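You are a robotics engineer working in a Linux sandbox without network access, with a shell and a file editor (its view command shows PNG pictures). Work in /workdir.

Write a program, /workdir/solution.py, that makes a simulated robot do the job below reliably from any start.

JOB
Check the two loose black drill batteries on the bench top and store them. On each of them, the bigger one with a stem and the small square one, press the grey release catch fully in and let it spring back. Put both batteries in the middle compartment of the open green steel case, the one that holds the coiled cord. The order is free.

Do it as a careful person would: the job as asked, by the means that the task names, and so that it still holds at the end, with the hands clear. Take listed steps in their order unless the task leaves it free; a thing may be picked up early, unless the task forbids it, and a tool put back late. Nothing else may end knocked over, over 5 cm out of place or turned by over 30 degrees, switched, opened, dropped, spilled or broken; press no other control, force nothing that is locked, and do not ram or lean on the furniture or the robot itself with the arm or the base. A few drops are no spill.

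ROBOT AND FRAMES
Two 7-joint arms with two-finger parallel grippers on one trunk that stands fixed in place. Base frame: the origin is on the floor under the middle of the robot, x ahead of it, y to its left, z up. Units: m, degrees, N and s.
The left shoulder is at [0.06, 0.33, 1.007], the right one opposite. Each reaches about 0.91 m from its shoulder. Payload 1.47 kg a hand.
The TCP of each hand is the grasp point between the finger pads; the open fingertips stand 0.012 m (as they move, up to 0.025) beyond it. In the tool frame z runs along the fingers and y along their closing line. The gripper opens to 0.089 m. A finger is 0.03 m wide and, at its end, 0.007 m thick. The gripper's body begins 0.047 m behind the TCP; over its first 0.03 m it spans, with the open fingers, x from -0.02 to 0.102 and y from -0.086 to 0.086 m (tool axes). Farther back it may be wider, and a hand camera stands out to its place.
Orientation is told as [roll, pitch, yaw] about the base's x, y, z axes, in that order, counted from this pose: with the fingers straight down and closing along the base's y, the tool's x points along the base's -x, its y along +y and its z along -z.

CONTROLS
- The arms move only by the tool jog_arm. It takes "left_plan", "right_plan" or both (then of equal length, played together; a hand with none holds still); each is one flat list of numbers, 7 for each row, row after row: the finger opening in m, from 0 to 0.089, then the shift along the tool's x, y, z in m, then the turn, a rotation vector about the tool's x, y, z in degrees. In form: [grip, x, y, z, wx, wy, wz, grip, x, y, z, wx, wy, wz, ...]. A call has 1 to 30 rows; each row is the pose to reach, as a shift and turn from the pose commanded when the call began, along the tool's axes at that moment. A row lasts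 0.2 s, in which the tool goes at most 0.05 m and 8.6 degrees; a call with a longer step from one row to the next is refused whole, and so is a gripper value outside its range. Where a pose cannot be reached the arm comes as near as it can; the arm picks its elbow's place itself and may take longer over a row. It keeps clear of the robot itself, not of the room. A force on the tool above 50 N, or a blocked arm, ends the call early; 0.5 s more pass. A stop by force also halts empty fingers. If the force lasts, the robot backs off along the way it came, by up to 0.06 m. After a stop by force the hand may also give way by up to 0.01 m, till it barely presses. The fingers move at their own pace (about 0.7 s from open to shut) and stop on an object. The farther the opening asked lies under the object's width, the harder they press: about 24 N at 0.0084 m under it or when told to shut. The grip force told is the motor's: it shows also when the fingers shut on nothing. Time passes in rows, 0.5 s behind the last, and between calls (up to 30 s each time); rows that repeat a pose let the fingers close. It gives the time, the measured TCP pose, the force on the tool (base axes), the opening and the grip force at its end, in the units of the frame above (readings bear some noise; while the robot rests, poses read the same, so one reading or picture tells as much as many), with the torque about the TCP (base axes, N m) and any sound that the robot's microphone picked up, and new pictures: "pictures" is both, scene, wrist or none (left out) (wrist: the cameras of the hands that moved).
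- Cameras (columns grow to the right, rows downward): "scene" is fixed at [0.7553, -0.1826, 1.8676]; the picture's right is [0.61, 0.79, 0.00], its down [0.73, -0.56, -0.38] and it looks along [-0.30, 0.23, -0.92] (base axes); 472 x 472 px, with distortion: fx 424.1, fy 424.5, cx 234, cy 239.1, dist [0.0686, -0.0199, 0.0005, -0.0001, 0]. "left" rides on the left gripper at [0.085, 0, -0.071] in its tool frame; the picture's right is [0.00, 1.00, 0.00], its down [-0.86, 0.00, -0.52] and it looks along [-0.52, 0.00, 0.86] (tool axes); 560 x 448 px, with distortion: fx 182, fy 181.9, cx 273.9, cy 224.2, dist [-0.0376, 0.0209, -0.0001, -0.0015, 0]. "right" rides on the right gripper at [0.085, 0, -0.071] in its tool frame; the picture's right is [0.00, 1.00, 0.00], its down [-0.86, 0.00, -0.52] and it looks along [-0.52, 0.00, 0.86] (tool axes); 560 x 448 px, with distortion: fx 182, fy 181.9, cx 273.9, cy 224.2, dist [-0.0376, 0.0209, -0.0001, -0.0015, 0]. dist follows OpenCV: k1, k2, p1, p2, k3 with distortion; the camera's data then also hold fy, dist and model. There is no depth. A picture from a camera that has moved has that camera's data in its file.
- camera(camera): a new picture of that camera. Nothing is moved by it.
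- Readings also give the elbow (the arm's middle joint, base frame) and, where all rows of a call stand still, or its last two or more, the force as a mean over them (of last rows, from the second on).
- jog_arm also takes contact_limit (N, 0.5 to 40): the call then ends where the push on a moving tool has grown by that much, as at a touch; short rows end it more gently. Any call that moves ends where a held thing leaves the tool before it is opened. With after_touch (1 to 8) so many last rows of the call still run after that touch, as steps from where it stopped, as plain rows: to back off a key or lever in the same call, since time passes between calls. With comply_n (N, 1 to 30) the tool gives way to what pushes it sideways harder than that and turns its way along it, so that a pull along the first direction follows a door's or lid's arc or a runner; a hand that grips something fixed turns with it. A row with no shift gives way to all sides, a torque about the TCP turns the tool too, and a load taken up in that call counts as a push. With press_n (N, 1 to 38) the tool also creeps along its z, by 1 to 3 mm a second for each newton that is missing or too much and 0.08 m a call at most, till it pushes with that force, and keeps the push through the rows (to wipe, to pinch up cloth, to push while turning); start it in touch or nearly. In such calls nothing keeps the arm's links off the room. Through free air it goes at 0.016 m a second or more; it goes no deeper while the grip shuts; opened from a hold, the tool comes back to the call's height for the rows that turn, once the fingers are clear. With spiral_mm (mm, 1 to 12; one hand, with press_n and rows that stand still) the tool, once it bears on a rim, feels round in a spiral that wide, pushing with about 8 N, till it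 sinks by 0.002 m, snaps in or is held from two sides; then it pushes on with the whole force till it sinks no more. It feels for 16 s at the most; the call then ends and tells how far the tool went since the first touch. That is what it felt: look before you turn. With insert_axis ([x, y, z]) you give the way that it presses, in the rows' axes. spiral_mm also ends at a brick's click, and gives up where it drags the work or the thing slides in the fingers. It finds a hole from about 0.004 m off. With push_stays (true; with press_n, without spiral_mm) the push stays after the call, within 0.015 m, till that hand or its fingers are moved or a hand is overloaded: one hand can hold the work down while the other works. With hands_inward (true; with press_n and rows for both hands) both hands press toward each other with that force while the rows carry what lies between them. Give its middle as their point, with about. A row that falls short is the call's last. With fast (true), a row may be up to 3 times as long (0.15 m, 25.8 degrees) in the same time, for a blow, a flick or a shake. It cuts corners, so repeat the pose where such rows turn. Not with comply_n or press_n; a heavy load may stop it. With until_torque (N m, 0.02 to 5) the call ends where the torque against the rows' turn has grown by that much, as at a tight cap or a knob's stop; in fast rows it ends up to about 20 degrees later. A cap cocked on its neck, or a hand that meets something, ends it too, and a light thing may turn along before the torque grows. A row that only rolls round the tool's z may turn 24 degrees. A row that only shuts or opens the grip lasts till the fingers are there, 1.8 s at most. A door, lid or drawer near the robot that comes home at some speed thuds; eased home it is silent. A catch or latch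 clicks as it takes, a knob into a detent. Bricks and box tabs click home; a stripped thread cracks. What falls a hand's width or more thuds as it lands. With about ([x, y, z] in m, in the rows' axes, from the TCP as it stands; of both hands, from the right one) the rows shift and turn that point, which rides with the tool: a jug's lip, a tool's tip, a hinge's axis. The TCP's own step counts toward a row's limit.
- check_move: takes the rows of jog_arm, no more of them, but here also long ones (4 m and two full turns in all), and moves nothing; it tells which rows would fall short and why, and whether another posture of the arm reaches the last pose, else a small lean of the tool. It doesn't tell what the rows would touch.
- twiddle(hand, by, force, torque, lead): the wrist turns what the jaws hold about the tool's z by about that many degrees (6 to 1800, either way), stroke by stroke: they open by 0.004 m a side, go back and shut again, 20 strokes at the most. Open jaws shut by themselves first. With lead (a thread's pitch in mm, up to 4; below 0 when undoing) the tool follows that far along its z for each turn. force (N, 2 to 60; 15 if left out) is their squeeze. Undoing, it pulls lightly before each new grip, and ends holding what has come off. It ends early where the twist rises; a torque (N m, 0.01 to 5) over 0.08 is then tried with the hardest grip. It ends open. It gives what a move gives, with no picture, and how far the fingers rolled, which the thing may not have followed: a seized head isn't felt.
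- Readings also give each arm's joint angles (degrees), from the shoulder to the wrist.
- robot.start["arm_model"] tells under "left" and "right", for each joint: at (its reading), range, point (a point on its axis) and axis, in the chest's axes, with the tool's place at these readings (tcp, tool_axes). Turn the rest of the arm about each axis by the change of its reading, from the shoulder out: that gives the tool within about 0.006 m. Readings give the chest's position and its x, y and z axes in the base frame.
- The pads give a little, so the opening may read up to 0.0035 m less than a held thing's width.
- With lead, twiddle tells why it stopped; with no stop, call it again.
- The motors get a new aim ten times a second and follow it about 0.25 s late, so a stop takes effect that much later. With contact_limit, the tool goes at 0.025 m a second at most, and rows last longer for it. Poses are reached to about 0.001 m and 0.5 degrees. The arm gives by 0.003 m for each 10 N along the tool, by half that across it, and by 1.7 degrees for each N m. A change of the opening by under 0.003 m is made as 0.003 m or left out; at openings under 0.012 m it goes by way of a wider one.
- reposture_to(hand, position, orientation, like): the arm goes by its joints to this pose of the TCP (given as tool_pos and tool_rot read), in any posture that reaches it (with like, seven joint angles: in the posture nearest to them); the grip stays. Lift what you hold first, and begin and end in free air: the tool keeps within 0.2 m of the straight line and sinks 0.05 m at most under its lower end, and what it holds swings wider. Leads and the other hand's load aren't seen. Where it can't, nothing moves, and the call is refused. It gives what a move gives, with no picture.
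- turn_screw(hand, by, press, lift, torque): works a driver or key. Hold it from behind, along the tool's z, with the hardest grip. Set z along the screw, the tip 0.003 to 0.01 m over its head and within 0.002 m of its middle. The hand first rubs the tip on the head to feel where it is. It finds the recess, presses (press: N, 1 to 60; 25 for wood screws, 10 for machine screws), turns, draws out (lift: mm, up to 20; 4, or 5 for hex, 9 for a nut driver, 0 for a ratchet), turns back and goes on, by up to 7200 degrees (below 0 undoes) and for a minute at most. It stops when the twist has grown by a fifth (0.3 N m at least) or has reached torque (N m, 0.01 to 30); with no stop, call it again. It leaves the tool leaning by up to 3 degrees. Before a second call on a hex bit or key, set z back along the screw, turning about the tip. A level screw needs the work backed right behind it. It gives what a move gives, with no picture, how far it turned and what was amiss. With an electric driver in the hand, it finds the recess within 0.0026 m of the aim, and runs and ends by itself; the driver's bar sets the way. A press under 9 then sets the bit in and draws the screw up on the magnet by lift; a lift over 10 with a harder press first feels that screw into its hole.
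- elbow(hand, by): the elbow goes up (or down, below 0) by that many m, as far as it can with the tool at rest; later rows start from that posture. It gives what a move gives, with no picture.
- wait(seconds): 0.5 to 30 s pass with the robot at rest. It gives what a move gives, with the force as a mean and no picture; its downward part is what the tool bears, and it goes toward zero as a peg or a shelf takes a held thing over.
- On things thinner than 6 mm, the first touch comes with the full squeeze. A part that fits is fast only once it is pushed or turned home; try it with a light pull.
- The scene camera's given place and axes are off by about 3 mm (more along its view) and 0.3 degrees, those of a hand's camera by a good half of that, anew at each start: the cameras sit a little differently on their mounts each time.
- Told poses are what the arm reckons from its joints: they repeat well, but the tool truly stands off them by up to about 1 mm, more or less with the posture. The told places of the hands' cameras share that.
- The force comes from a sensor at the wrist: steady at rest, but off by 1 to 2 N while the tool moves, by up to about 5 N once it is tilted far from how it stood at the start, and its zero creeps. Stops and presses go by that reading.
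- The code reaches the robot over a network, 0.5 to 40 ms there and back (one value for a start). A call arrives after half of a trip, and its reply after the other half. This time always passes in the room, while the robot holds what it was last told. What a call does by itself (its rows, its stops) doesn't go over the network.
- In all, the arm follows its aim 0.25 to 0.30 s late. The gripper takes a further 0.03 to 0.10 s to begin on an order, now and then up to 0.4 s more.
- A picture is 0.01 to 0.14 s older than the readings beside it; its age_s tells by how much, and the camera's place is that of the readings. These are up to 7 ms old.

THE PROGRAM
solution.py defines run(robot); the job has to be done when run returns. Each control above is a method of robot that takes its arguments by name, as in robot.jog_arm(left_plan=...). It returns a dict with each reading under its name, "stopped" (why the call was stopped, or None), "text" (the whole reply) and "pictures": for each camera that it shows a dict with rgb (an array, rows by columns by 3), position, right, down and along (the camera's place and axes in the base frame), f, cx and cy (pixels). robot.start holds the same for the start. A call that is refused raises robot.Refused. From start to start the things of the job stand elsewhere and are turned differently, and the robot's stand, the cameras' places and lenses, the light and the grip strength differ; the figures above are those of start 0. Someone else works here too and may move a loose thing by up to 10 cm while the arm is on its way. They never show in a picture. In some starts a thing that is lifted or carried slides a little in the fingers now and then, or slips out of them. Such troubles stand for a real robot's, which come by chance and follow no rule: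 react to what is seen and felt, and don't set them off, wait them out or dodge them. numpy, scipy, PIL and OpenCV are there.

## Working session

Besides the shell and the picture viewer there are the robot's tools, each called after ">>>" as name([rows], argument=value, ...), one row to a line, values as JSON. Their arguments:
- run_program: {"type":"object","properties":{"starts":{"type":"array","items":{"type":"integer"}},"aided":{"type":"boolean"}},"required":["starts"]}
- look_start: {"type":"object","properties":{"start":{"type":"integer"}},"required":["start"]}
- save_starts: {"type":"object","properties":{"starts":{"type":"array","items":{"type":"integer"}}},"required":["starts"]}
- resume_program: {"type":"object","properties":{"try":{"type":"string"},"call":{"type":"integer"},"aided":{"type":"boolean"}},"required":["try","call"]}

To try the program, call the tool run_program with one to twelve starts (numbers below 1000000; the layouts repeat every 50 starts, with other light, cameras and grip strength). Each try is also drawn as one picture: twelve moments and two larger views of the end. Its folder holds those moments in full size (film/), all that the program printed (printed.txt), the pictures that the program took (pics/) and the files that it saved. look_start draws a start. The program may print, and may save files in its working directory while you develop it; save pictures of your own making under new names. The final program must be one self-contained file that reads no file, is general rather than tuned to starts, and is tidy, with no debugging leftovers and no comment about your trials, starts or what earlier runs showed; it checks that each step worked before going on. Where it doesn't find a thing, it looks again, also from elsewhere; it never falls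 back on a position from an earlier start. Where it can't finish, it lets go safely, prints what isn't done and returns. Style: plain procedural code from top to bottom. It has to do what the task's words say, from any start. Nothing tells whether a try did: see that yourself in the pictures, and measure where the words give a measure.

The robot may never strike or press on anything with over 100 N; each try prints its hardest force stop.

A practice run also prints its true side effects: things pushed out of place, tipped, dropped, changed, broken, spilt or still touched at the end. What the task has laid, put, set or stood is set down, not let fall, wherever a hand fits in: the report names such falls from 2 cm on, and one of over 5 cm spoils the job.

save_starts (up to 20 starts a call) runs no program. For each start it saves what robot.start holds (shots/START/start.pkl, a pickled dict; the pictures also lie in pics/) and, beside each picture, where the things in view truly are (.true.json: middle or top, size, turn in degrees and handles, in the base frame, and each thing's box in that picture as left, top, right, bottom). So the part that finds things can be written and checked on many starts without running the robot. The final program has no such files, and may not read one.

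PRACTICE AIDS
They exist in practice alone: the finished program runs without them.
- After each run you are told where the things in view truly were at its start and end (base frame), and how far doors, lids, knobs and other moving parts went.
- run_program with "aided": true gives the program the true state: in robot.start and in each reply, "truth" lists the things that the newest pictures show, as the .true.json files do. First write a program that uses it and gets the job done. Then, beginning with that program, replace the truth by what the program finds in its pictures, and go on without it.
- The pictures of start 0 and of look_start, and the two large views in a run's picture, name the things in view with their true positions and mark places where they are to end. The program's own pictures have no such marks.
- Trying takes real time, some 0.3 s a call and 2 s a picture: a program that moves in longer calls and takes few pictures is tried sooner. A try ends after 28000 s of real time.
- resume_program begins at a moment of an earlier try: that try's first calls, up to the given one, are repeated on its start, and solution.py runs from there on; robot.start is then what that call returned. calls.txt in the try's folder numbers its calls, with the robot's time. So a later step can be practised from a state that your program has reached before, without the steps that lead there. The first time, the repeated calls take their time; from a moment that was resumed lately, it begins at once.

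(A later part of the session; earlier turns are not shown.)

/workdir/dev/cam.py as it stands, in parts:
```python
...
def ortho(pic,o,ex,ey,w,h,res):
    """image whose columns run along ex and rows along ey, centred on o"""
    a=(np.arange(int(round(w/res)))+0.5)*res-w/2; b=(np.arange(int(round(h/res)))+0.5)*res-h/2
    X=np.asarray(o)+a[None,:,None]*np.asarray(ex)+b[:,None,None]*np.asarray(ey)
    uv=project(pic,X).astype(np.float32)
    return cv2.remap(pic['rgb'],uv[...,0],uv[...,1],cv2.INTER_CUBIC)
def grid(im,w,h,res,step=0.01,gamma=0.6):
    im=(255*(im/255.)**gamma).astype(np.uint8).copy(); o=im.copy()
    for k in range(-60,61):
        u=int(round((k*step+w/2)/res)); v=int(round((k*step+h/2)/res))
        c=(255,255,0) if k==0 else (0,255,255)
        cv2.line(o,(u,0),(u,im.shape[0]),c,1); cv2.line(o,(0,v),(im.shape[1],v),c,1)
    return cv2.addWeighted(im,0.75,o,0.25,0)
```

>>> run_program(starts=[15,0,4], aided=true)

```text
start 15: the program ran to its end; ended at 169 s after 130 calls; force stops 0; side effects: none; picture: runs/006_start15/film.png
truly, at the start (base frame, m): stem battery catch middle [0.58, -0.26, 0.921], turned to -0.0 degrees (shut 0.0, open 7.0); stem battery middle [0.607, -0.26, 0.886], turned -90.0 degrees; steel case middle bay top [0.467, 0.105, 0.854], turned -90.0 degrees; square battery catch middle [0.491, -0.43, 0.891], turned to -0.0 degrees (shut 0.0, open 7.0); square battery middle [0.456, -0.447, 0.873], turned -154.0 degrees; steel drill case latch middle [0.354, -0.05, 0.902], turned to 172.0 degrees (shut 0.0, open 172.0); steel case handle middle [0.329, 0.097, 0.897], turned to 28.2 degrees (shut 0.0, open 85.0); old cordless drill trigger middle [0.563, 0.004, 0.883], slid to -0.0 (shut 0.0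, open 0.008); box charger cord middle [0.465, 0.125, 0.871]; box charger plug middle [0.546, 0.055, 0.871], turned -174.0 degrees; old cordless drill middle [0.556, 0.005, 0.883], turned 90.0 degrees; steel drill case middle [0.506, 0.1, 0.896], turned -90.0 degrees; steel drill case latch middle [0.354, 0.25, 0.902], turned to 172.0 degrees (shut 0.0, open 172.0); old cordless drill chuck middle [0.608, 0.112, 0.882], turned to 0.4 degrees (shut 0.0, open 360.0); box charger middle [0.488, 0.242, 0.903], turned -90.0 degrees; old cordless drill direction switch middle [0.64, 0.03, 0.882], slid to 0.0 (shut 0.0, open 0.012)
truly, at the end (base frame, m): stem battery catch middle [0.431, 0.054, 0.932], turned to -0.0 degrees (shut 0.0, open 7.0); stem battery middle [0.429, 0.085, 0.9], turned 4.0 degrees; steel case middle bay top [0.467, 0.105, 0.854], turned -90.0 degrees; square battery catch middle [0.563, 0.126, 0.914], turned to -0.0 degrees (shut 0.0, open 7.0); square battery middle [0.524, 0.127, 0.893], turned -180.0 degrees; steel drill case latch middle [0.354, 0.25, 0.902], turned to 172.0 degrees (shut 0.0, open 172.0); box charger middle [0.488, 0.242, 0.903], turned -90.0 degrees; compact drill trigger middle [0.577, 0.422, 0.905], slid to -0.0 (shut 0.0, open 0.008); compact drill middle [0.561, 0.423, 0.905], turned 90.0 degrees; steel case handle middle [0.329, 0.097, 0.897], turned to 28.4 degrees (shut 0.0, open 85.0); steel drill case middle [0.506, 0.1, 0.896], turned -90.0 degrees; box charger cord middle [0.465, 0.125, 0.865]; steel drill case latch middle [0.354, -0.05, 0.902], turned to 172.0 degrees (shut 0.0, open 172.0); compact drill chuck middle [0.622, 0.53, 0.905], turned to 0.0 degrees (shut 0.0, open 360.0); moulded drill case middle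 [0.521, 0.614, 0.877], turned -90.0 degrees
truly, parts that move: stem battery catch turns from 0 (shut) to 7 (open) degrees: -0 at the start, -0 to 0.5 on the way, -0 at the end; square battery catch turns from 0 (shut) to 7 (open) degrees: -0 at the start, -0 to 7 on the way, -0 at the end; steel drill case latch turns from 0 (shut) to 172 (open) degrees: 172 at the start, 172 to 172 on the way, 172 at the end; steel case handle turns from 0 (shut) to 85 (open) degrees: 28.2 at the start, 28.2 to 28.4 on the way, 28.4 at the end; old cordless drill trigger slides from 0 (shut) to 8 (open) mm: -0 at the start, -0 to -0 on the way, -0 at the end; steel drill case latch turns from 0 (shut) to 172 (open) degrees: 172 at the start, 172 to 172 on the way, 172 at the end; old cordless drill chuck turns from 0 (shut) to 360 (open) degrees: 0.4 at the start, 0.4 to 0.4 on the way, 0.4 at the end; old cordless drill direction switch slides from 0 (shut) to 12 (open) mm: 0 at the start, 0 to 0 on the way, 0 at the end
2, 0.3, -154.2] F [-0.4, 0.2, 0.4] T [-0.01, -0.03, -0.01] w 0.056 27.4 None []
lifted 121.2 [0.4553, -0.4472, 0.9054] [0.3, -0.2, -153.7] F [0.0, 0.3, -3.7] T [-0.05, 0.0, 0.0] w 0.056 28.2 None []
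   held square square now [0.455, -0.447, 0.889] -154.0 1 [0.865, 0.912]
over 125.4 [0.4471, -0.2044, 0.917] [-0.2, -0.1, 90.0] F [0.0, 0.2, -3.7] T [-0.01, 0.0, 0.0] w 0.056 27.7 None []
   held over square square now [0.448, -0.204, 0.9] 90.0 0 [0.877, 0.923]
set 128.5 [0.4473, -0.2051, 0.89] [0.1, 0.3, 90.0] F [-0.1, 0.3, -1.9] T [-0.1, -0.02, 0.0] w 0.056 27.8 stopped in row 9 (right hand): the force on the tool changed by as much as was asked; the commanded pose now lies on the row's line, as far along as the tool got []
  above plan [ 3.00000000e-04 -1.00000000e-04 -4.76596624e-04]
   set square square now [0.448, -0.205, 0.873] 90.0 0 [0.85, 0.896]
released 129.9 [0.4473, -0.2051, 0.89] [0.1, 0.3, 90.0] F [-0.1, 0.2, 0.3] T [-0.03, 0.0, 0.0] w 0.0858 0.0 None []
square store by left 0.04979538917541504
down 148.7 [0.446, -0.2058, 0.89] [-6.0, -0.1, 90.3] F [0.2, -0.2, 0.1] T [0.03, 0.01, 0.01] w 0.0858 0.0 None []
grip 150.0 [0.4457, -0.2056, 0.8901] [-5.7, 0.0, 90.3] F [1.2, -0.9, -0.3] T [0.04, 0.08, 0.0] w 0.0582 27.6 None []
lifted 151.0 [0.446, -0.2053, 0.9054] [-6.3, 0.0, 89.9] F [-0.2, -0.5, -4.4] T [0.08, -0.05, 0.01] w 0.0579 27.4 None []
   held square square now [0.447, -0.205, 0.888] 90.0 1 [0.865, 0.912]
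over 155.4 [0.5235, 0.1259, 1.0029] [-5.9, 0.0, -179.7] F [0.1, -0.7, -4.3] T [0.09, 0.0, 0.01] w 0.0579 27.1 None []
   held over square square now [0.523, 0.127, 0.986] -180.0 1 [0.962, 1.009]
set 159.6 [0.5238, 0.1245, 0.9138] [-6.0, 0.0, -179.9] F [1.0, -1.0, -2.5] T [0.11, -0.04, 0.0] w 0.0563 27.3 stopped in row 12 (left hand): the force on the tool changed by as much as was asked; the commanded pose now lies on the row's line, as far along as the tool got []
  above plan [-0.0002     -0.00025508  0.01944105]
   set square square now [0.524, 0.126, 0.896] 180.0 5 [0.869, 0.923]
released 160.8 [0.5239, 0.1243, 0.9141] [-6.1, 0.0, -179.9] F [0.2, -0.4, -0.6] T [0.07, 0.02, 0.0] w 0.064 0.1 None []
END stem [-0.038 -0.02   0.046] {'name': 'stem battery', 'centre': [0.429, 0.085, 0.9], 'size': [0.1, 0.072, 0.095], 'yaw': 4.0, 'tilt': 96, 'foot_top_z': [0.859, 0.94]}
END square [0.057 0.022 0.039] {'name': 'square battery', 'centre': [0.524, 0.127, 0.893], 'size': [0.08, 0.056, 0.046], 'yaw': -180.0, 'tilt': 5, 'foot_top_z': [0.866, 0.92]}

start 0: the program ran to its end; ended at 97 s after 74 calls; force stops 0; side effects: none; picture: runs/006_start0/film.png
truly, at the start (base frame, m): stem battery catch middle [0.73, -0.06, 0.921], turned to -0.0 degrees (shut 0.0, open 7.0); stem battery middle [0.757, -0.06, 0.886], turned -90.0 degrees; steel case middle bay top [0.617, 0.305, 0.854], turned -90.0 degrees; square battery catch middle [0.529, -0.289, 0.891], turned to -0.0 degrees (shut 0.0, open 7.0); square battery middle [0.568, -0.283, 0.873], turned 9.0 degrees; steel drill case latch middle [0.504, 0.15, 0.902], turned to 172.0 degrees (shut 0.0, open 172.0); steel case handle middle [0.479, 0.297, 0.897], turned to 28.2 degrees (shut 0.0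, open 85.0)
truly, at the end (base frame, m): stem battery catch middle [0.585, -0.041, 0.921], turned to -0.0 degrees (shut 0.0, open 7.0); stem battery middle [0.604, -0.021, 0.886], turned -44.0 degrees; steel case middle bay top [0.617, 0.305, 0.854], turned -90.0 degrees; square battery catch middle [0.527, -0.289, 0.891], turned to -0.0 degrees (shut 0.0, open 7.0); square battery middle [0.565, -0.283, 0.873], turned 9.0 degrees; steel drill case latch middle [0.504, 0.15, 0.902], turned to 172.0 degrees (shut 0.0, open 172.0); old cordless drill middle [0.706, 0.205, 0.883], turned 90.0 degrees; old cordless drill trigger middle [0.713, 0.204, 0.883], slid to -0.0 (shut 0.0, open 0.008); sanding block middle [0.83, -0.2, 0.865], turned -10.0 degrees; box charger plug middle [0.695, 0.255, 0.871], turned -174.0 degrees; sponge middle [0.92, -0.08, 0.866]; steel case handle middle [0.479, 0.297, 0.897], turned to 28.2 degrees (shut 0.0, open 85.0); box charger cord middle [0.615, 0.325, 0.871]; steel drill case middle [0.656, 0.3, 0.896], turned -90.0 degrees; old cordless drill chuck middle [0.758, 0.312, 0.882], turned to 0.4 degrees (shut 0.0, open 360.0); steel drill case lid middle [0.884, 0.3, 1.06], turned to 121.0 degrees (shut 0.0, open 121.0)
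truly, parts that move: stem battery catch turns from 0 (shut) to 7 (open) degrees: -0 at the start, -0 to -0 on the way, -0 at the end; square battery catch turns from 0 (shut) to 7 (open) degrees: -0 at the start, -0 to 7 on the way, -0 at the end; steel drill case latch turns from 0 (shut) to 172 (open) degrees: 172 at the start, 172 to 172 on the way, 172 at the end; steel case handle turns from 0 (shut) to 85 (open) degrees: 28.2 at the start, 28.2 to 28.2 on the way, 28.2 at the end; steel drill case latch turns from 0 (shut) to 172 (open) degrees: 172 at the start, 172 to 172 on the way, 172 at the end; steel drill case latch turns from 0 (shut) to 172 (open) degrees: 172 at the start, 172 to 172 on the way, 172 at the end; old cordless drill trigger slides from 0 (shut) to 8 (open) mm: -0 at the start, -0 to -0 on the way, -0 at the end; old cordless drill chuck turns from 0 (shut) to 360 (open) degrees: 0.4 at the start, 0.4 to 0.4 on the way, 0.4 at the end
3.9 None []
   held stem stem now [0.758, -0.061, 0.901] -91.0 90 [0.864, 0.937]
over 70.0 [0.6013, -0.0414, 0.9322] [-0.5, -20.2, 135.4] F [0.2, 0.5, -5.6] T [-0.16, -0.09, -0.01] w 0.0502 23.9 None []
   held over stem stem now [0.596, -0.005, 0.912] -45.0 90 [0.876, 0.949]
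set 73.2 [0.602, -0.0402, 0.9064] [-0.1, -20.0, 134.7] F [0.6, 0.5, -3.4] T [-0.07, -0.01, -0.04] w 0.0502 24.6 stopped in row 9 (right hand): the force on the tool changed by as much as was asked; the commanded pose now lies on the row's line, as far along as the tool got []
  above plan [ 0.00062931  0.00099049 -0.0007036 ]
   set stem stem now [0.597, -0.004, 0.886] -46.0 90 [0.85, 0.922]
released 74.4 [0.6018, -0.0407, 0.9066] [-0.1, -20.1, 134.7] F [-0.2, 0.4, -0.1] T [-0.04, -0.05, -0.02] w 0.0794 0.0 None []
stem store by left 0.0495297908782959
down 90.0 [0.5971, -0.0326, 0.9067] [6.1, -0.1, 133.8] F [0.5, 0.2, 0.5] T [-0.02, 0.08, 0.0] w 0.0802 0.0 None []
grip 91.9 [0.5974, -0.0327, 0.9082] [5.8, 0.0, 133.8] F [0.7, 0.0, 2.7] T [0.23, 0.0, -0.01] w 0.0517 23.3 None []
lifted 93.4 [0.5969, -0.033, 0.922] [6.3, 0.2, 134.2] F [0.4, 0.2, -5.0] T [-0.12, 0.0, -0.01] w 0.0502 24.1 None []
   held stem stem now [0.597, -0.005, 0.897] -46.0 85 [0.857, 0.938]
FAIL ,shifted(tool,UP*h)),shifted(there,UP*h),step=0.025); show(job,hand,'over'); snap(job,hand,'held over '+name)
    ~~~~^^^^^^^^^^^^^^^^^^^^^^^^^^^^^^^^^^^^^^^^^^^^^^^^^^^^^^^^^^^^^^^^^^^^^^^^^^^^^^^^^^^^^^^^^^^^
  File "solution.py", line 277, in move
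    raise RuntimeError(stopped)
RuntimeError: stopped in row 5 (left hand): the held thing left the tool; the commanded pose is now the measured one

left 94.9 [0.5976, -0.0273, 1.0184] [5.9, -0.2, 135.0] F [0.7, 0.4, 0.5] T [-0.05, 0.1, 0.0] w 0.0 19.7 stopped in row 5 (left hand): the held thing left the tool; the commanded pose is now the measured one []
right 94.9 [0.3605, -0.3602, 1.1891] [-0.1, 20.1, 180.0] F [-0.4, 0.1, 0.0] T [-0.02, -0.06, 0.0] w 0.0889 0.2 stopped in row 5 (left hand): the held thing left the tool; the commanded pose is now the measured one []
   fail stem now [0.604, -0.021, 0.886] -44.0 90 [0.85, 0.922]
END stem [-0.013 -0.326  0.032] {'name': 'stem battery', 'centre': [0.604, -0.021, 0.886], 'size': [0.1, 0.072, 0.095], 'yaw': -44.0, 'tilt': 90, 'foot_top_z': [0.85, 0.922]}
END square [-0.052 -0.588  0.019] {'name': 'square battery', 'centre': [0.565, -0.283, 0.873], 'size': [0.08, 0.056, 0.046], 'yaw': 9.0, 'tilt': 0, 'foot_top_z': [0.85, 0.896]}

start 4: the program ran to its end; ended at 180 s after 130 calls; force stops 0; side effects: none; picture: runs/006_start4/film.png
truly, at the start (base frame, m): stem battery catch middle [0.68, -0.11, 0.921], turned to -0.0 degrees (shut 0.0, open 7.0); stem battery middle [0.707, -0.11, 0.886], turned -90.0 degrees; steel case middle bay top [0.567, 0.255, 0.854], turned -90.0 degrees; square battery catch middle [0.522, -0.186, 0.891], turned to -0.0 degrees (shut 0.0, open 7.0); square battery middle [0.487, -0.203, 0.873], turned -154.0 degrees; steel drill case latch middle [0.454, 0.1, 0.902], turned to 172.0 degrees (shut 0.0, open 172.0); steel case handle middle [0.429, 0.247, 0.897], turned to 28.2 degrees (shut 0.0, open 85.0); box charger cord middle [0.565, 0.275, 0.871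]; steel drill case latch middle [0.454, 0.4, 0.902], turned to 172.0 degrees (shut 0.0, open 172.0)
truly, at the end (base frame, m): stem battery catch middle [0.531, 0.204, 0.932], turned to -0.0 degrees (shut 0.0, open 7.0); stem battery middle [0.529, 0.234, 0.9], turned 4.0 degrees; steel case middle bay top [0.567, 0.255, 0.854], turned -90.0 degrees; square battery catch middle [0.589, 0.277, 0.91], turned to -0.0 degrees (shut 0.0, open 7.0); square battery middle [0.627, 0.276, 0.889], turned 0.0 degrees; steel drill case latch middle [0.454, 0.4, 0.902], turned to 172.0 degrees (shut 0.0, open 172.0); steel case handle middle [0.429, 0.247, 0.897], turned to 28.4 degrees (shut 0.0, open 85.0); box charger middle [0.588, 0.392, 0.903], turned -90.0 degrees; box charger cord middle [0.565, 0.275, 0.864]; steel drill case latch middle [0.454, 0.1, 0.902], turned to 172.0 degrees (shut 0.0, open 172.0); steel drill case middle [0.606, 0.25, 0.896], turned -90.0 degrees; box charger plug middle [0.646, 0.207, 0.875], turned -84.0 degrees
truly, parts that move: stem battery catch turns from 0 (shut) to 7 (open) degrees: -0 at the start, -0 to 0.6 on the way, -0 at the end; square battery catch turns from 0 (shut) to 7 (open) degrees: -0 at the start, -0 to 7 on the way, -0 at the end; steel drill case latch turns from 0 (shut) to 172 (open) degrees: 172 at the start, 172 to 172 on the way, 172 at the end; steel case handle turns from 0 (shut) to 85 (open) degrees: 28.2 at the start, 28.2 to 28.4 on the way, 28.4 at the end; steel drill case latch turns from 0 (shut) to 172 (open) degrees: 172 at the start, 172 to 172 on the way, 172 at the end; old cordless drill trigger slides from 0 (shut) to 8 (open) mm: -0 at the start, -0 to -0 on the way, -0 at the end; old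 cordless drill chuck turns from 0 (shut) to 360 (open) degrees: 0.4 at the start, 0.4 to 0.4 on the way, 0.4 at the end; steel drill case lid turns from 0 (shut) to 121 (open) degrees: 121 at the start, 121 to 121 on the way, 121 at the end
F [0.7, 0.1, -0.2] T [0.01, -0.01, -0.01] w 0.0559 19.6 None []
lifted 129.4 [0.5092, -0.2909, 0.9049] [0.0, -0.1, -159.9] F [-0.3, 0.3, -3.9] T [-0.04, -0.02, 0.0] w 0.0559 20.1 None []
   held square square now [0.509, -0.291, 0.888] -160.0 0 [0.865, 0.911]
over 133.6 [0.5476, -0.055, 0.917] [0.1, 0.2, -45.3] F [0.1, -0.2, -3.9] T [0.01, 0.02, -0.01] w 0.0559 20.0 None []
   held over square square now [0.548, -0.055, 0.9] -45.0 0 [0.877, 0.923]
set 136.7 [0.5477, -0.0555, 0.8901] [0.0, 0.0, -44.7] F [0.1, 0.0, -2.5] T [0.0, 0.03, -0.01] w 0.0559 19.9 stopped in row 9 (right hand): the force on the tool changed by as much as was asked; the commanded pose now lies on the row's line, as far along as the tool got []
  above plan [ 0.0007    -0.0005    -0.0003766]
   set square square now [0.547, -0.056, 0.873] -45.0 0 [0.85, 0.896]
released 138.1 [0.5476, -0.0554, 0.89] [0.1, -0.5, -44.7] F [0.0, 0.2, -0.1] T [-0.02, 0.0, -0.01] w 0.0857 0.1 None []
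square store by left 0.055829524993896484
down 158.7 [0.5444, -0.0571, 0.8901] [-5.9, -0.1, 135.0] F [0.1, -0.2, 0.0] T [0.02, 0.01, 0.0] w 0.0857 0.0 None []
grip 160.0 [0.5446, -0.0573, 0.8913] [-6.2, 0.0, 135.1] F [-0.7, 1.3, 2.7] T [-0.13, -0.06, -0.02] w 0.0583 20.0 None []
lifted 161.0 [0.5461, -0.057, 0.9032] [-5.9, -0.3, 135.0] F [0.2, -0.6, -4.5] T [0.09, 0.01, -0.01] w 0.0583 19.9 None []
   held square square now [0.547, -0.057, 0.885] -45.0 0 [0.862, 0.908]
over 165.2 [0.624, 0.2741, 1.0051] [-5.8, 0.1, 179.7] F [0.1, -0.5, -4.2] T [0.04, 0.01, 0.0] w 0.0583 20.0 None []
   held over square square now [0.624, 0.275, 0.987] 0.0 0 [0.963, 1.01]
set 169.7 [0.6239, 0.2749, 0.9089] [-5.9, -0.1, -179.8] F [0.9, -0.4, -1.0] T [0.05, 0.02, -0.01] w 0.0583 20.1 stopped in row 14 (left hand): the force on the tool changed by as much as was asked; the commanded pose now lies on the row's line, as far along as the tool got []
  above plan [-1.00000000e-04  1.44915641e-04  1.45410544e-02]
   set square square now [0.625, 0.276, 0.89] 0.0 0 [0.867, 0.914]
released 170.9 [0.6233, 0.2756, 0.9081] [-5.9, -0.1, -179.8] F [0.1, -0.3, 0.1] T [0.03, 0.02, -0.01] w 0.0641 0.1 None []
END stem [-0.038 -0.021  0.046] {'name': 'stem battery', 'centre': [0.529, 0.234, 0.9], 'size': [0.1, 0.072, 0.095], 'yaw': 4.0, 'tilt': 96, 'foot_top_z': [0.859, 0.94]}
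END square [0.06  0.021 0.035] {'name': 'square battery', 'centre': [0.627, 0.276, 0.889], 'size': [0.08, 0.056, 0.046], 'yaw': 0.0, 'tilt': 5, 'foot_top_z': [0.862, 0.916]}
```

```bash
cd /workdir; sed -e 's/stopped in row.*the force on the tool changed.*/TOUCH/' runs/006_start4/printed.txt | cut -c1-170 | head -64; sed -e 's/stopped in row.*the force on the tool changed.*/TOUCH/' runs/006_start0/printed.txt | cut -c1-170 | head -13
python3 -c "
import pickle,numpy as np
from PIL import Image
L=pickle.load(open('runs/006_start4/log.pkl','rb'))
print([l['tag'] for l in L])
g=lambda im:(255*(im/255.)**0.7).astype(np.uint8)
sel=[l for l in L if l['hand']!='scene' and l['tag'] in('survey','case','final','held over stem','set square')]
print([l['tag'] for l in sel])
sel=[sel[i] for i in (0,1,2,4,6,7)]
W=np.vstack([np.hstack([g(l['pic']['rgb']) for l in sel[i:i+3]]) for i in (0,3)])
Image.fromarray(W).save('pics/a.png')
"
```

```text
   pre squeeze square now [0.504, -0.263, 0.873] -161.0 0 [0.85, 0.896]
   pre squeeze square now [0.512, -0.29, 0.873] -160.0 0 [0.85, 0.896]
down 25.3 [0.5146, -0.2895, 0.892] [0.1, 0.0, 110.0] F [-0.1, 0.1, 0.0] T [-0.01, -0.03, -0.01] w 0.0888 0.0 None []
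g0.084 31.1 [0.5145, -0.2895, 0.8921] [-0.2, -0.3, 110.0] F [-0.2, 0.4, 0.4] T [-0.01, 0.13, 0.0] w 0.0852 2.8 None []
g0.081 32.2 [0.5146, -0.2896, 0.8925] [-0.4, 0.0, 109.9] F [0.5, 0.3, 0.7] T [0.01, -0.02, -0.01] w 0.084 5.6 None []
g0.000 33.9 [0.5142, -0.2899, 0.8935] [-0.5, 0.0, 110.0] F [1.5, 0.2, 1.1] T [-0.13, 0.08, 0.05] w 0.0816 20.2 None []
7.0
above 46.4 [0.6784, -0.1097, 0.9542] [0.1, 0.0, -90.0] F [0.0, -0.2, -0.2] T [0.03, 0.0, -0.01] w 0.0 17.1 None []
plan z [ 0.679      -0.11        0.94986873]
touch 48.4 [0.6792, -0.1095, 0.9502] [0.1, 0.1, -90.0] F [-0.1, 0.0, 0.5] T [0.0, 0.0, 0.0] w 0.0 13.8 TOUCH
press1 51.9 [0.6789, -0.1094, 0.95] [0.3, 0.1, -90.0] F [-0.8, -0.4, 4.6] T [-0.05, -0.01, -0.02] w 0.0 14.2 TOUCH
press2 54.6 [0.6791, -0.1092, 0.9499] [0.5, 0.0, -90.0] F [-3.3, -1.2, 5.7] T [-0.02, 0.05, -0.02] w 0.0 14.0 TOUCH
{'name': 'stem battery catch', 'centre': [0.68, -0.11, 0.921], 'moves': 'turns', 'axis': [0.0, -1.0, 0.0], 'pivot': [0.704, -0.11, 0.921], 'now': 0.6, 'shut_open': [0.0, 
stem store by None 0.18070244789123535
down 68.7 [0.6853, -0.1317, 0.9083] [0.1, 0.1, 89.8] F [0.3, 0.0, -0.1] T [0.0, 0.04, 0.0] w 0.0797 0.1 None []
grip 70.1 [0.6854, -0.1317, 0.9079] [0.1, 0.1, 89.9] F [-0.3, -0.2, 0.0] T [-0.04, -0.03, -0.07] w 0.0499 20.2 None []
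lifted 71.2 [0.6855, -0.1313, 0.9229] [0.0, 0.2, 89.8] F [0.3, 0.1, -5.7] T [-0.15, 0.08, -0.01] w 0.0499 19.4 None []
   held stem stem now [0.708, -0.11, 0.901] -90.0 90 [0.865, 0.937]
over 74.7 [0.5682, -0.0766, 0.9342] [-0.3, 0.1, -179.9] F [0.2, 0.1, -5.1] T [-0.05, -0.1, -0.01] w 0.0499 19.8 None []
   held over stem stem now [0.546, -0.054, 0.912] 0.0 90 [0.876, 0.949]
set 78.0 [0.569, -0.0778, 0.9083] [0.0, -0.1, -180.0] F [-0.2, -0.1, -4.7] T [-0.04, -0.15, -0.01] w 0.0499 19.7 TOUCH
  above plan [ 0.001      -0.0003     -0.00015798]
   set stem stem now [0.547, -0.056, 0.886] 0.0 90 [0.85, 0.923]
released 79.4 [0.5677, -0.0779, 0.9081] [0.0, -0.1, -180.0] F [-0.2, -0.3, 0.1] T [0.05, -0.04, -0.01] w 0.0797 0.1 None []
stem store by left 0.04396367073059082
down 97.3 [0.5686, -0.0753, 0.9083] [6.1, 0.0, 179.9] F [0.2, -0.6, 0.7] T [0.09, 0.03, -0.01] w 0.0799 0.1 None []
grip 99.2 [0.5683, -0.0756, 0.909] [5.5, 0.1, 179.9] F [1.0, -1.0, 2.9] T [0.18, 0.09, -0.01] w 0.0533 19.2 None []
lifted 100.7 [0.5677, -0.0747, 0.922] [6.4, 0.1, -179.6] F [0.3, -0.1, -5.4] T [0.01, -0.06, -0.02] w 0.0499 19.8 None []
   held stem stem now [0.546, -0.055, 0.894] 1.0 84 [0.853, 0.935]
over 105.2 [0.5517, 0.2222, 1.023] [6.0, -0.2, 179.9] F [0.2, -0.5, -5.3] T [0.05, -0.1, 0.0] w 0.0499 19.3 None []
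   held over stem stem now [0.53, 0.242, 0.995] 0.0 84 [0.954, 1.035]
set 109.8 [0.5504, 0.2218, 0.9271] [6.0, -0.1, 179.9] F [-0.2, -0.3, -2.7] T [0.07, -0.03, -0.01] w 0.0499 19.9 TOUCH
  above plan [ 0.0004     -0.0005475   0.01476504]
   set stem stem now [0.529, 0.241, 0.899] 0.0 85 [0.859, 0.94]
released 111.1 [0.5504, 0.2214, 0.9262] [6.0, -0.1, 180.0] F [0.5, -1.6, 0.6] T [0.02, 0.05, 0.02] w 0.0581 1.0 None []
square store by None 0.2334434986114502
down 127.1 [0.5102, -0.2914, 0.8902] [0.1, 0.1, -160.4] F [0.1, 0.4, 0.1] T [-0.04, 0.01, -0.01] w 0.0857 0.1 None []
grip 128.4 [0.5103, -0.2915, 0.8901] [0.0, 0.1, -160.4] F [0.7, 0.1, -0.2] T [0.01, -0.01, -0.01] w 0.0559 19.6 None []
lifted 129.4 [0.5092, -0.2909, 0.9049] [0.0, -0.1, -159.9] F [-0.3, 0.3, -3.9] T [-0.04, -0.02, 0.0] w 0.0559 20.1 None []
   held square square now [0.509, -0.291, 0.888] -160.0 0 [0.865, 0.911]
over 133.6 [0.5476, -0.055, 0.917] [0.1, 0.2, -45.3] F [0.1, -0.2, -3.9] T [0.01, 0.02, -0.01] w 0.0559 20.0 None []
   held over square square now [0.548, -0.055, 0.9] -45.0 0 [0.877, 0.923]
set 136.7 [0.5477, -0.0555, 0.8901] [0.0, 0.0, -44.7] F [0.1, 0.0, -2.5] T [0.0, 0.03, -0.01] w 0.0559 19.9 TOUCH
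  above plan [ 0.0007    -0.0005    -0.0003766]
   set square square now [0.547, -0.056, 0.873] -45.0 0 [0.85, 0.896]
released 138.1 [0.5476, -0.0554, 0.89] [0.1, -0.5, -44.7] F [0.0, 0.2, -0.1] T [-0.02, 0.0, -0.01] w 0.0857 0.1 None []
square store by left 0.055829524993896484
down 158.7 [0.5444, -0.0571, 0.8901] [-5.9, -0.1, 135.0] F [0.1, -0.2, 0.0] T [0.02, 0.01, 0.0] w 0.0857 0.0 None []
grip 160.0 [0.5446, -0.0573, 0.8913] [-6.2, 0.0, 135.1] F [-0.7, 1.3, 2.7] T [-0.13, -0.06, -0.02] w 0.0583 20.0 None []
lifted 161.0 [0.5461, -0.057, 0.9032] [-5.9, -0.3, 135.0] F [0.2, -0.6, -4.5] T [0.09, 0.01, -0.01] w 0.0583 19.9 None []
   held square square now [0.547, -0.057, 0.885] -45.0 0 [0.862, 0.908]
over 165.2 [0.624, 0.2741, 1.0051] [-5.8, 0.1, 179.7] F [0.1, -0.5, -4.2] T [0.04, 0.01, 0.0] w 0.0583 20.0 None []
   held over square square now [0.624, 0.275, 0.987] 0.0 0 [0.963, 1.01]
set 169.7 [0.6239, 0.2749, 0.9089] [-5.9, -0.1, -179.8] F [0.9, -0.4, -1.0] T [0.05, 0.02, -0.01] w 0.0583 20.1 TOUCH
  above plan [-1.00000000e-04  1.44915641e-04  1.45410544e-02]
   set square square now [0.625, 0.276, 0.89] 0.0 0 [0.867, 0.914]
released 170.9 [0.6233, 0.2756, 0.9081] [-5.9, -0.1, -179.8] F [0.1, -0.3, 0.1] T [0.03, 0.02, -0.01] w 0.0641 0.1 None []
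END stem [-0.038 -0.021  0.046] {'name': 'stem battery', 'centre': [0.529, 0.234, 0.9], 'size': [0.1, 0.072, 0.095], 'yaw': 4.0, 'tilt': 96, 'foot_top_z': [0.859, 0.94]}
END square [0.06  0.021 0.035] {'name': 'square battery', 'centre': [0.627, 0.276, 0.889], 'size': [0.08, 0.056, 0.046], 'yaw': 0.0, 'tilt': 5, 'foot_top_z': [0.862, 0.91
down 23.4 [0.5649, -0.2836, 0.8915] [0.2, 0.0, 99.0] F [-0.1, 0.1, 0.1] T [0.0, -0.02, 0.01] w 0.0889 0.0 None []
g0.084 25.4 [0.5647, -0.2837, 0.8915] [0.2, 0.0, 99.0] F [-1.6, -0.1, 1.7] T [0.01, -0.02, 0.01] w 0.0851 3.4 stopped in row 2 (right hand): the held thing left the tool;
g0.081 26.5 [0.5643, -0.2836, 0.8928] [0.1, 0.0, 98.9] F [0.2, 0.3, 3.9] T [-0.15, 0.3, 0.06] w 0.0817 23.3 None []
g0.000 27.5 [0.5642, -0.2836, 0.8928] [0.1, 0.0, 99.0] F [-1.8, -0.4, 5.5] T [0.09, 0.34, -0.01] w 0.0817 23.3 None []
7.0
above 41.7 [0.7273, -0.0502, 0.9556] [13.8, 5.5, -89.3] F [-0.1, -0.1, 0.0] T [0.01, -0.03, 0.01] w 0.0 18.8 None []
plan z [ 0.72798314 -0.05042923  0.95141815]
touch 43.7 [0.7274, -0.0501, 0.9527] [13.8, 5.5, -89.3] F [-0.4, 0.1, 0.9] T [-0.03, -0.06, 0.0] w 0.0 18.5 TOUCH
press1 47.7 [0.7282, -0.0497, 0.9519] [14.4, 5.4, -89.5] F [-1.6, -1.0, 4.9] T [-0.12, -0.02, 0.0] w 0.0 18.7 TOUCH
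press2 50.6 [0.7285, -0.0495, 0.9519] [14.8, 5.3, -89.6] F [-1.1, -0.6, 4.4] T [-0.1, -0.05, -0.01] w 0.0 18.8 TOUCH
{'name': 'stem battery catch', 'centre': [0.731, -0.06, 0.921], 'moves': 'turns', 'axis': [0.0, -1.0, 0.0], 'pivot': [0.755, -0.06, 0.921], 'now': -0.0, 'shut_open': [0.0
stem store by None 0.229597806930542
down 64.9 [0.7356, -0.088, 0.9069] [0.0, -20.1, 90.2] F [-0.2, 0.8, 0.6] T [-0.11, -0.06, -0.03] w 0.0794 0.0 None []
['survey', 'survey', 'survey', 'case', 'look square', 'pre squeeze', 'pre squeeze', 'pre squeeze', 'squeezed', 'after squeeze', 'look stem', 'pre press', 'pressed', 'after press', 'look stem', 'pre grasp stem', 'held stem', 'held over stem', 'set stem', 'released stem', 'look stem', 'pre grasp stem', 'held stem', 'held over stem', 'set stem', 'released stem', 'look square', 'pre grasp square', 'held square', 'held over square', 'set square', 'released square', 'look square', 'pre grasp square', 'held square', 'held over square', 'set square', 'released square', 'final', 'final']
['survey', 'survey', 'case', 'held over stem', 'held over stem', 'set square', 'set square', 'final']
```

View /workdir/pics/a.png

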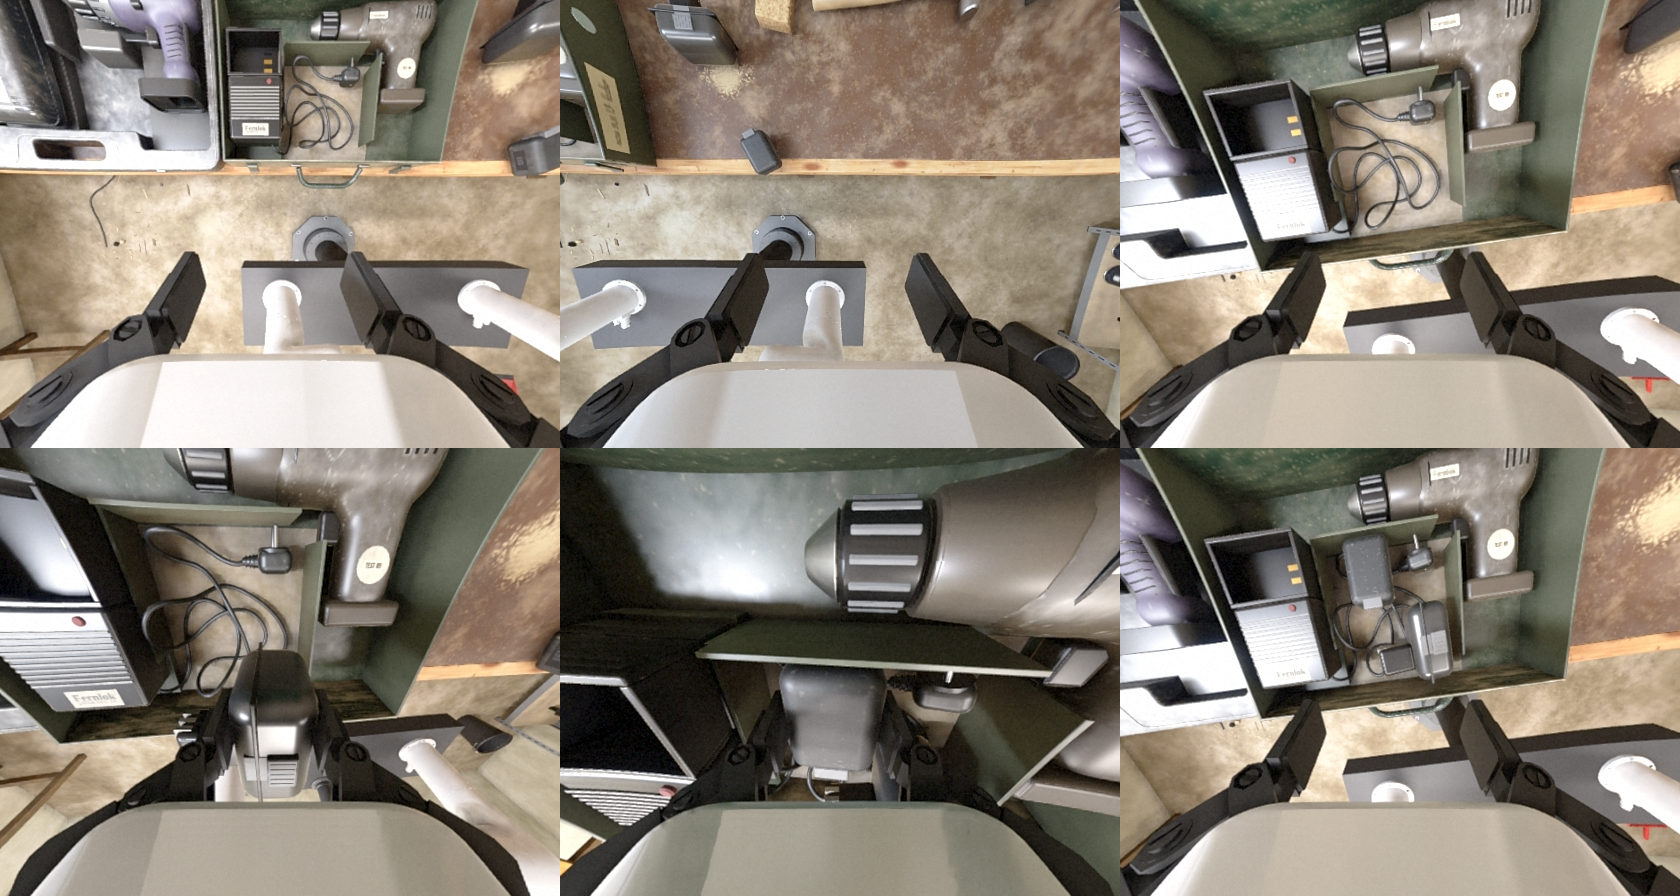

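```bash
cd /workdir; python3 -c "
import pickle,numpy as np
for r in ['006_start4','006_start15']:
  L=pickle.load(open(f'runs/{r}/log.pkl','rb')); last=None
  for l in L:
    t=l['truth'].get('box charger plug'); c=l['truth'].get('box charger cord')
    if t and 'box charger plug' in l['seen']:
      s=str((t['centre'],t['yaw'],t['tilt'],t['size'],t['foot_top_z']))
      if s!=last: print(l['tag'],s, c['top_z'],c['corners']); last=s
L=pickle.load(open('runs/006_start0/log.pkl','rb'))
print([ (l['tag'],l['reply']['time']) for l in L][-6:])
"; tail -8 runs/006_start0/calls.txt
cat > dev/t2.py <<'E'
import sys; sys.path.insert(0,'dev')
from cam import *; import pickle
from PIL import Image
S={s[0]:s for s in pickle.load(open('runs/005_start7/shots.pkl','rb'))}
c=np.array([0.467,0.155,0]); Z=np.array([0,0,1.])
names=['bay_hi','bay_270','bay_270b','bay_180b','bay_lo']
zs=np.arange(0.854,0.925,0.001); C=[]
for z in zs:
    ims=[cv2.GaussianBlur(ortho(S[n][1],c+z*Z,[0,-1,0],[-1,0,0],.24,.24,.0005).astype(np.float32).mean(2),(0,0),1.5) for n in names]
    dark=[]
    for im in ims:
        bh=cv2.morphologyEx(im,cv2.MORPH_CLOSE,np.ones((21,21)))
        d=np.clip((bh-im)/(bh+10),0,.5); d[im<1]=0.2
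        dark.append(d)
    C.append(cv2.GaussianBlur(np.prod(np.array(dark)+0.03,0)**(1/len(dark)),(0,0),2.5))
C=np.array(C); k=C.argmax(0); v=C.max(0)
col=cv2.applyColorMap((k*255/45).clip(0,255).astype(np.uint8),cv2.COLORMAP_JET)[...,::-1]
out=(col*np.clip((v[...,None]-0.2)/0.1,0,1)).astype(np.uint8)
out=grid(out,.24,.24,.0005,0.02,1)
for i in range(0,46,5): cv2.putText(out,str(i),(5,20+i*4),0,.5,[int(x) for x in cv2.applyColorMap(np.uint8([[i*255//45]]),cv2.COLORMAP_JET)[0,0,::-1]],1)
L=pickle.load(open('runs/006_start4/log.pkl','rb'))
a=grid(ortho(L[-2]['pic'],np.array([.567,.255,.88]),[0,-1,0],[-1,0,0],.24,.24,.0005),.24,.24,.0005,0.02)
b=grid(ortho(L[3]['pic'],np.array([.567,.255,.86]),[0,-1,0],[-1,0,0],.24,.24,.0005),.24,.24,.0005,0.02)
Image.fromarray(np.hstack([out,b,a])).save('pics/b.png')
E
python3 dev/t2.py
```

```text
case ([0.646, 0.205, 0.871], -174.0, 90, [0.034, 0.036, 0.043], [0.854, 0.888]) 0.915 [[0.657, 0.316, 0.891], [0.497, 0.36, 0.893], [0.506, 0.207, 0.857], [0.636, 0.235, 0.871]]
set stem ([0.646, 0.205, 0.871], -166.0, 90, [0.034, 0.036, 0.043], [0.854, 0.888]) 0.914 [[0.657, 0.316, 0.892], [0.497, 0.36, 0.893], [0.507, 0.203, 0.857], [0.562, 0.191, 0.858]]
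released stem ([0.646, 0.205, 0.871], -168.0, 90, [0.034, 0.036, 0.043], [0.854, 0.888]) 0.914 [[0.658, 0.315, 0.893], [0.497, 0.36, 0.893], [0.509, 0.202, 0.857], [0.564, 0.19, 0.857]]
set square ([0.646, 0.206, 0.875], -85.0, 90, [0.034, 0.036, 0.043], [0.854, 0.896]) 0.894 [[0.663, 0.319, 0.864], [0.497, 0.36, 0.893], [0.509, 0.202, 0.857], [0.564, 0.19, 0.857]]
released square ([0.646, 0.207, 0.875], -84.0, 90, [0.034, 0.036, 0.043], [0.854, 0.897]) 0.894 [[0.664, 0.319, 0.858], [0.497, 0.36, 0.893], [0.509, 0.202, 0.857], [0.564, 0.19, 0.857]]
case ([0.546, 0.055, 0.871], -174.0, 90, [0.034, 0.036, 0.043], [0.854, 0.888]) 0.915 [[0.557, 0.166, 0.891], [0.397, 0.21, 0.893], [0.406, 0.057, 0.857], [0.536, 0.085, 0.871]]
set stem ([0.546, 0.055, 0.871], -171.0, 90, [0.034, 0.036, 0.043], [0.854, 0.888]) 0.915 [[0.557, 0.166, 0.893], [0.397, 0.21, 0.893], [0.407, 0.053, 0.857], [0.463, 0.041, 0.858]]
released stem ([0.546, 0.055, 0.871], -166.0, 90, [0.034, 0.036, 0.043], [0.854, 0.888]) 0.914 [[0.558, 0.166, 0.893], [0.397, 0.21, 0.893], [0.409, 0.052, 0.857], [0.464, 0.04, 0.857]]
set square ([0.546, 0.057, 0.873], -97.0, 89, [0.034, 0.036, 0.043], [0.854, 0.893]) 0.899 [[0.563, 0.171, 0.874], [0.397, 0.21, 0.893], [0.409, 0.052, 0.857], [0.469, 0.043, 0.857]]
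released square ([0.545, 0.059, 0.874], -90.0, 90, [0.034, 0.036, 0.043], [0.854, 0.895]) 0.899 [[0.562, 0.172, 0.872], [0.397, 0.21, 0.893], [0.409, 0.052, 0.857], [0.469, 0.043, 0.857]]
[('look stem', 85.0), ('pre grasp stem', 86.8), ('held stem', 93.4), ('fail', 97.0), ('fail', 97.0), ('fail', 97.0)]
67 91.9 s jog_arm
68 93.4 s jog_arm
69 93.4 s camera
70 94.9 s jog_arm
71 97.0 s wait
72 97.0 s camera
73 97.0 s camera
74 97.0 s camera
```

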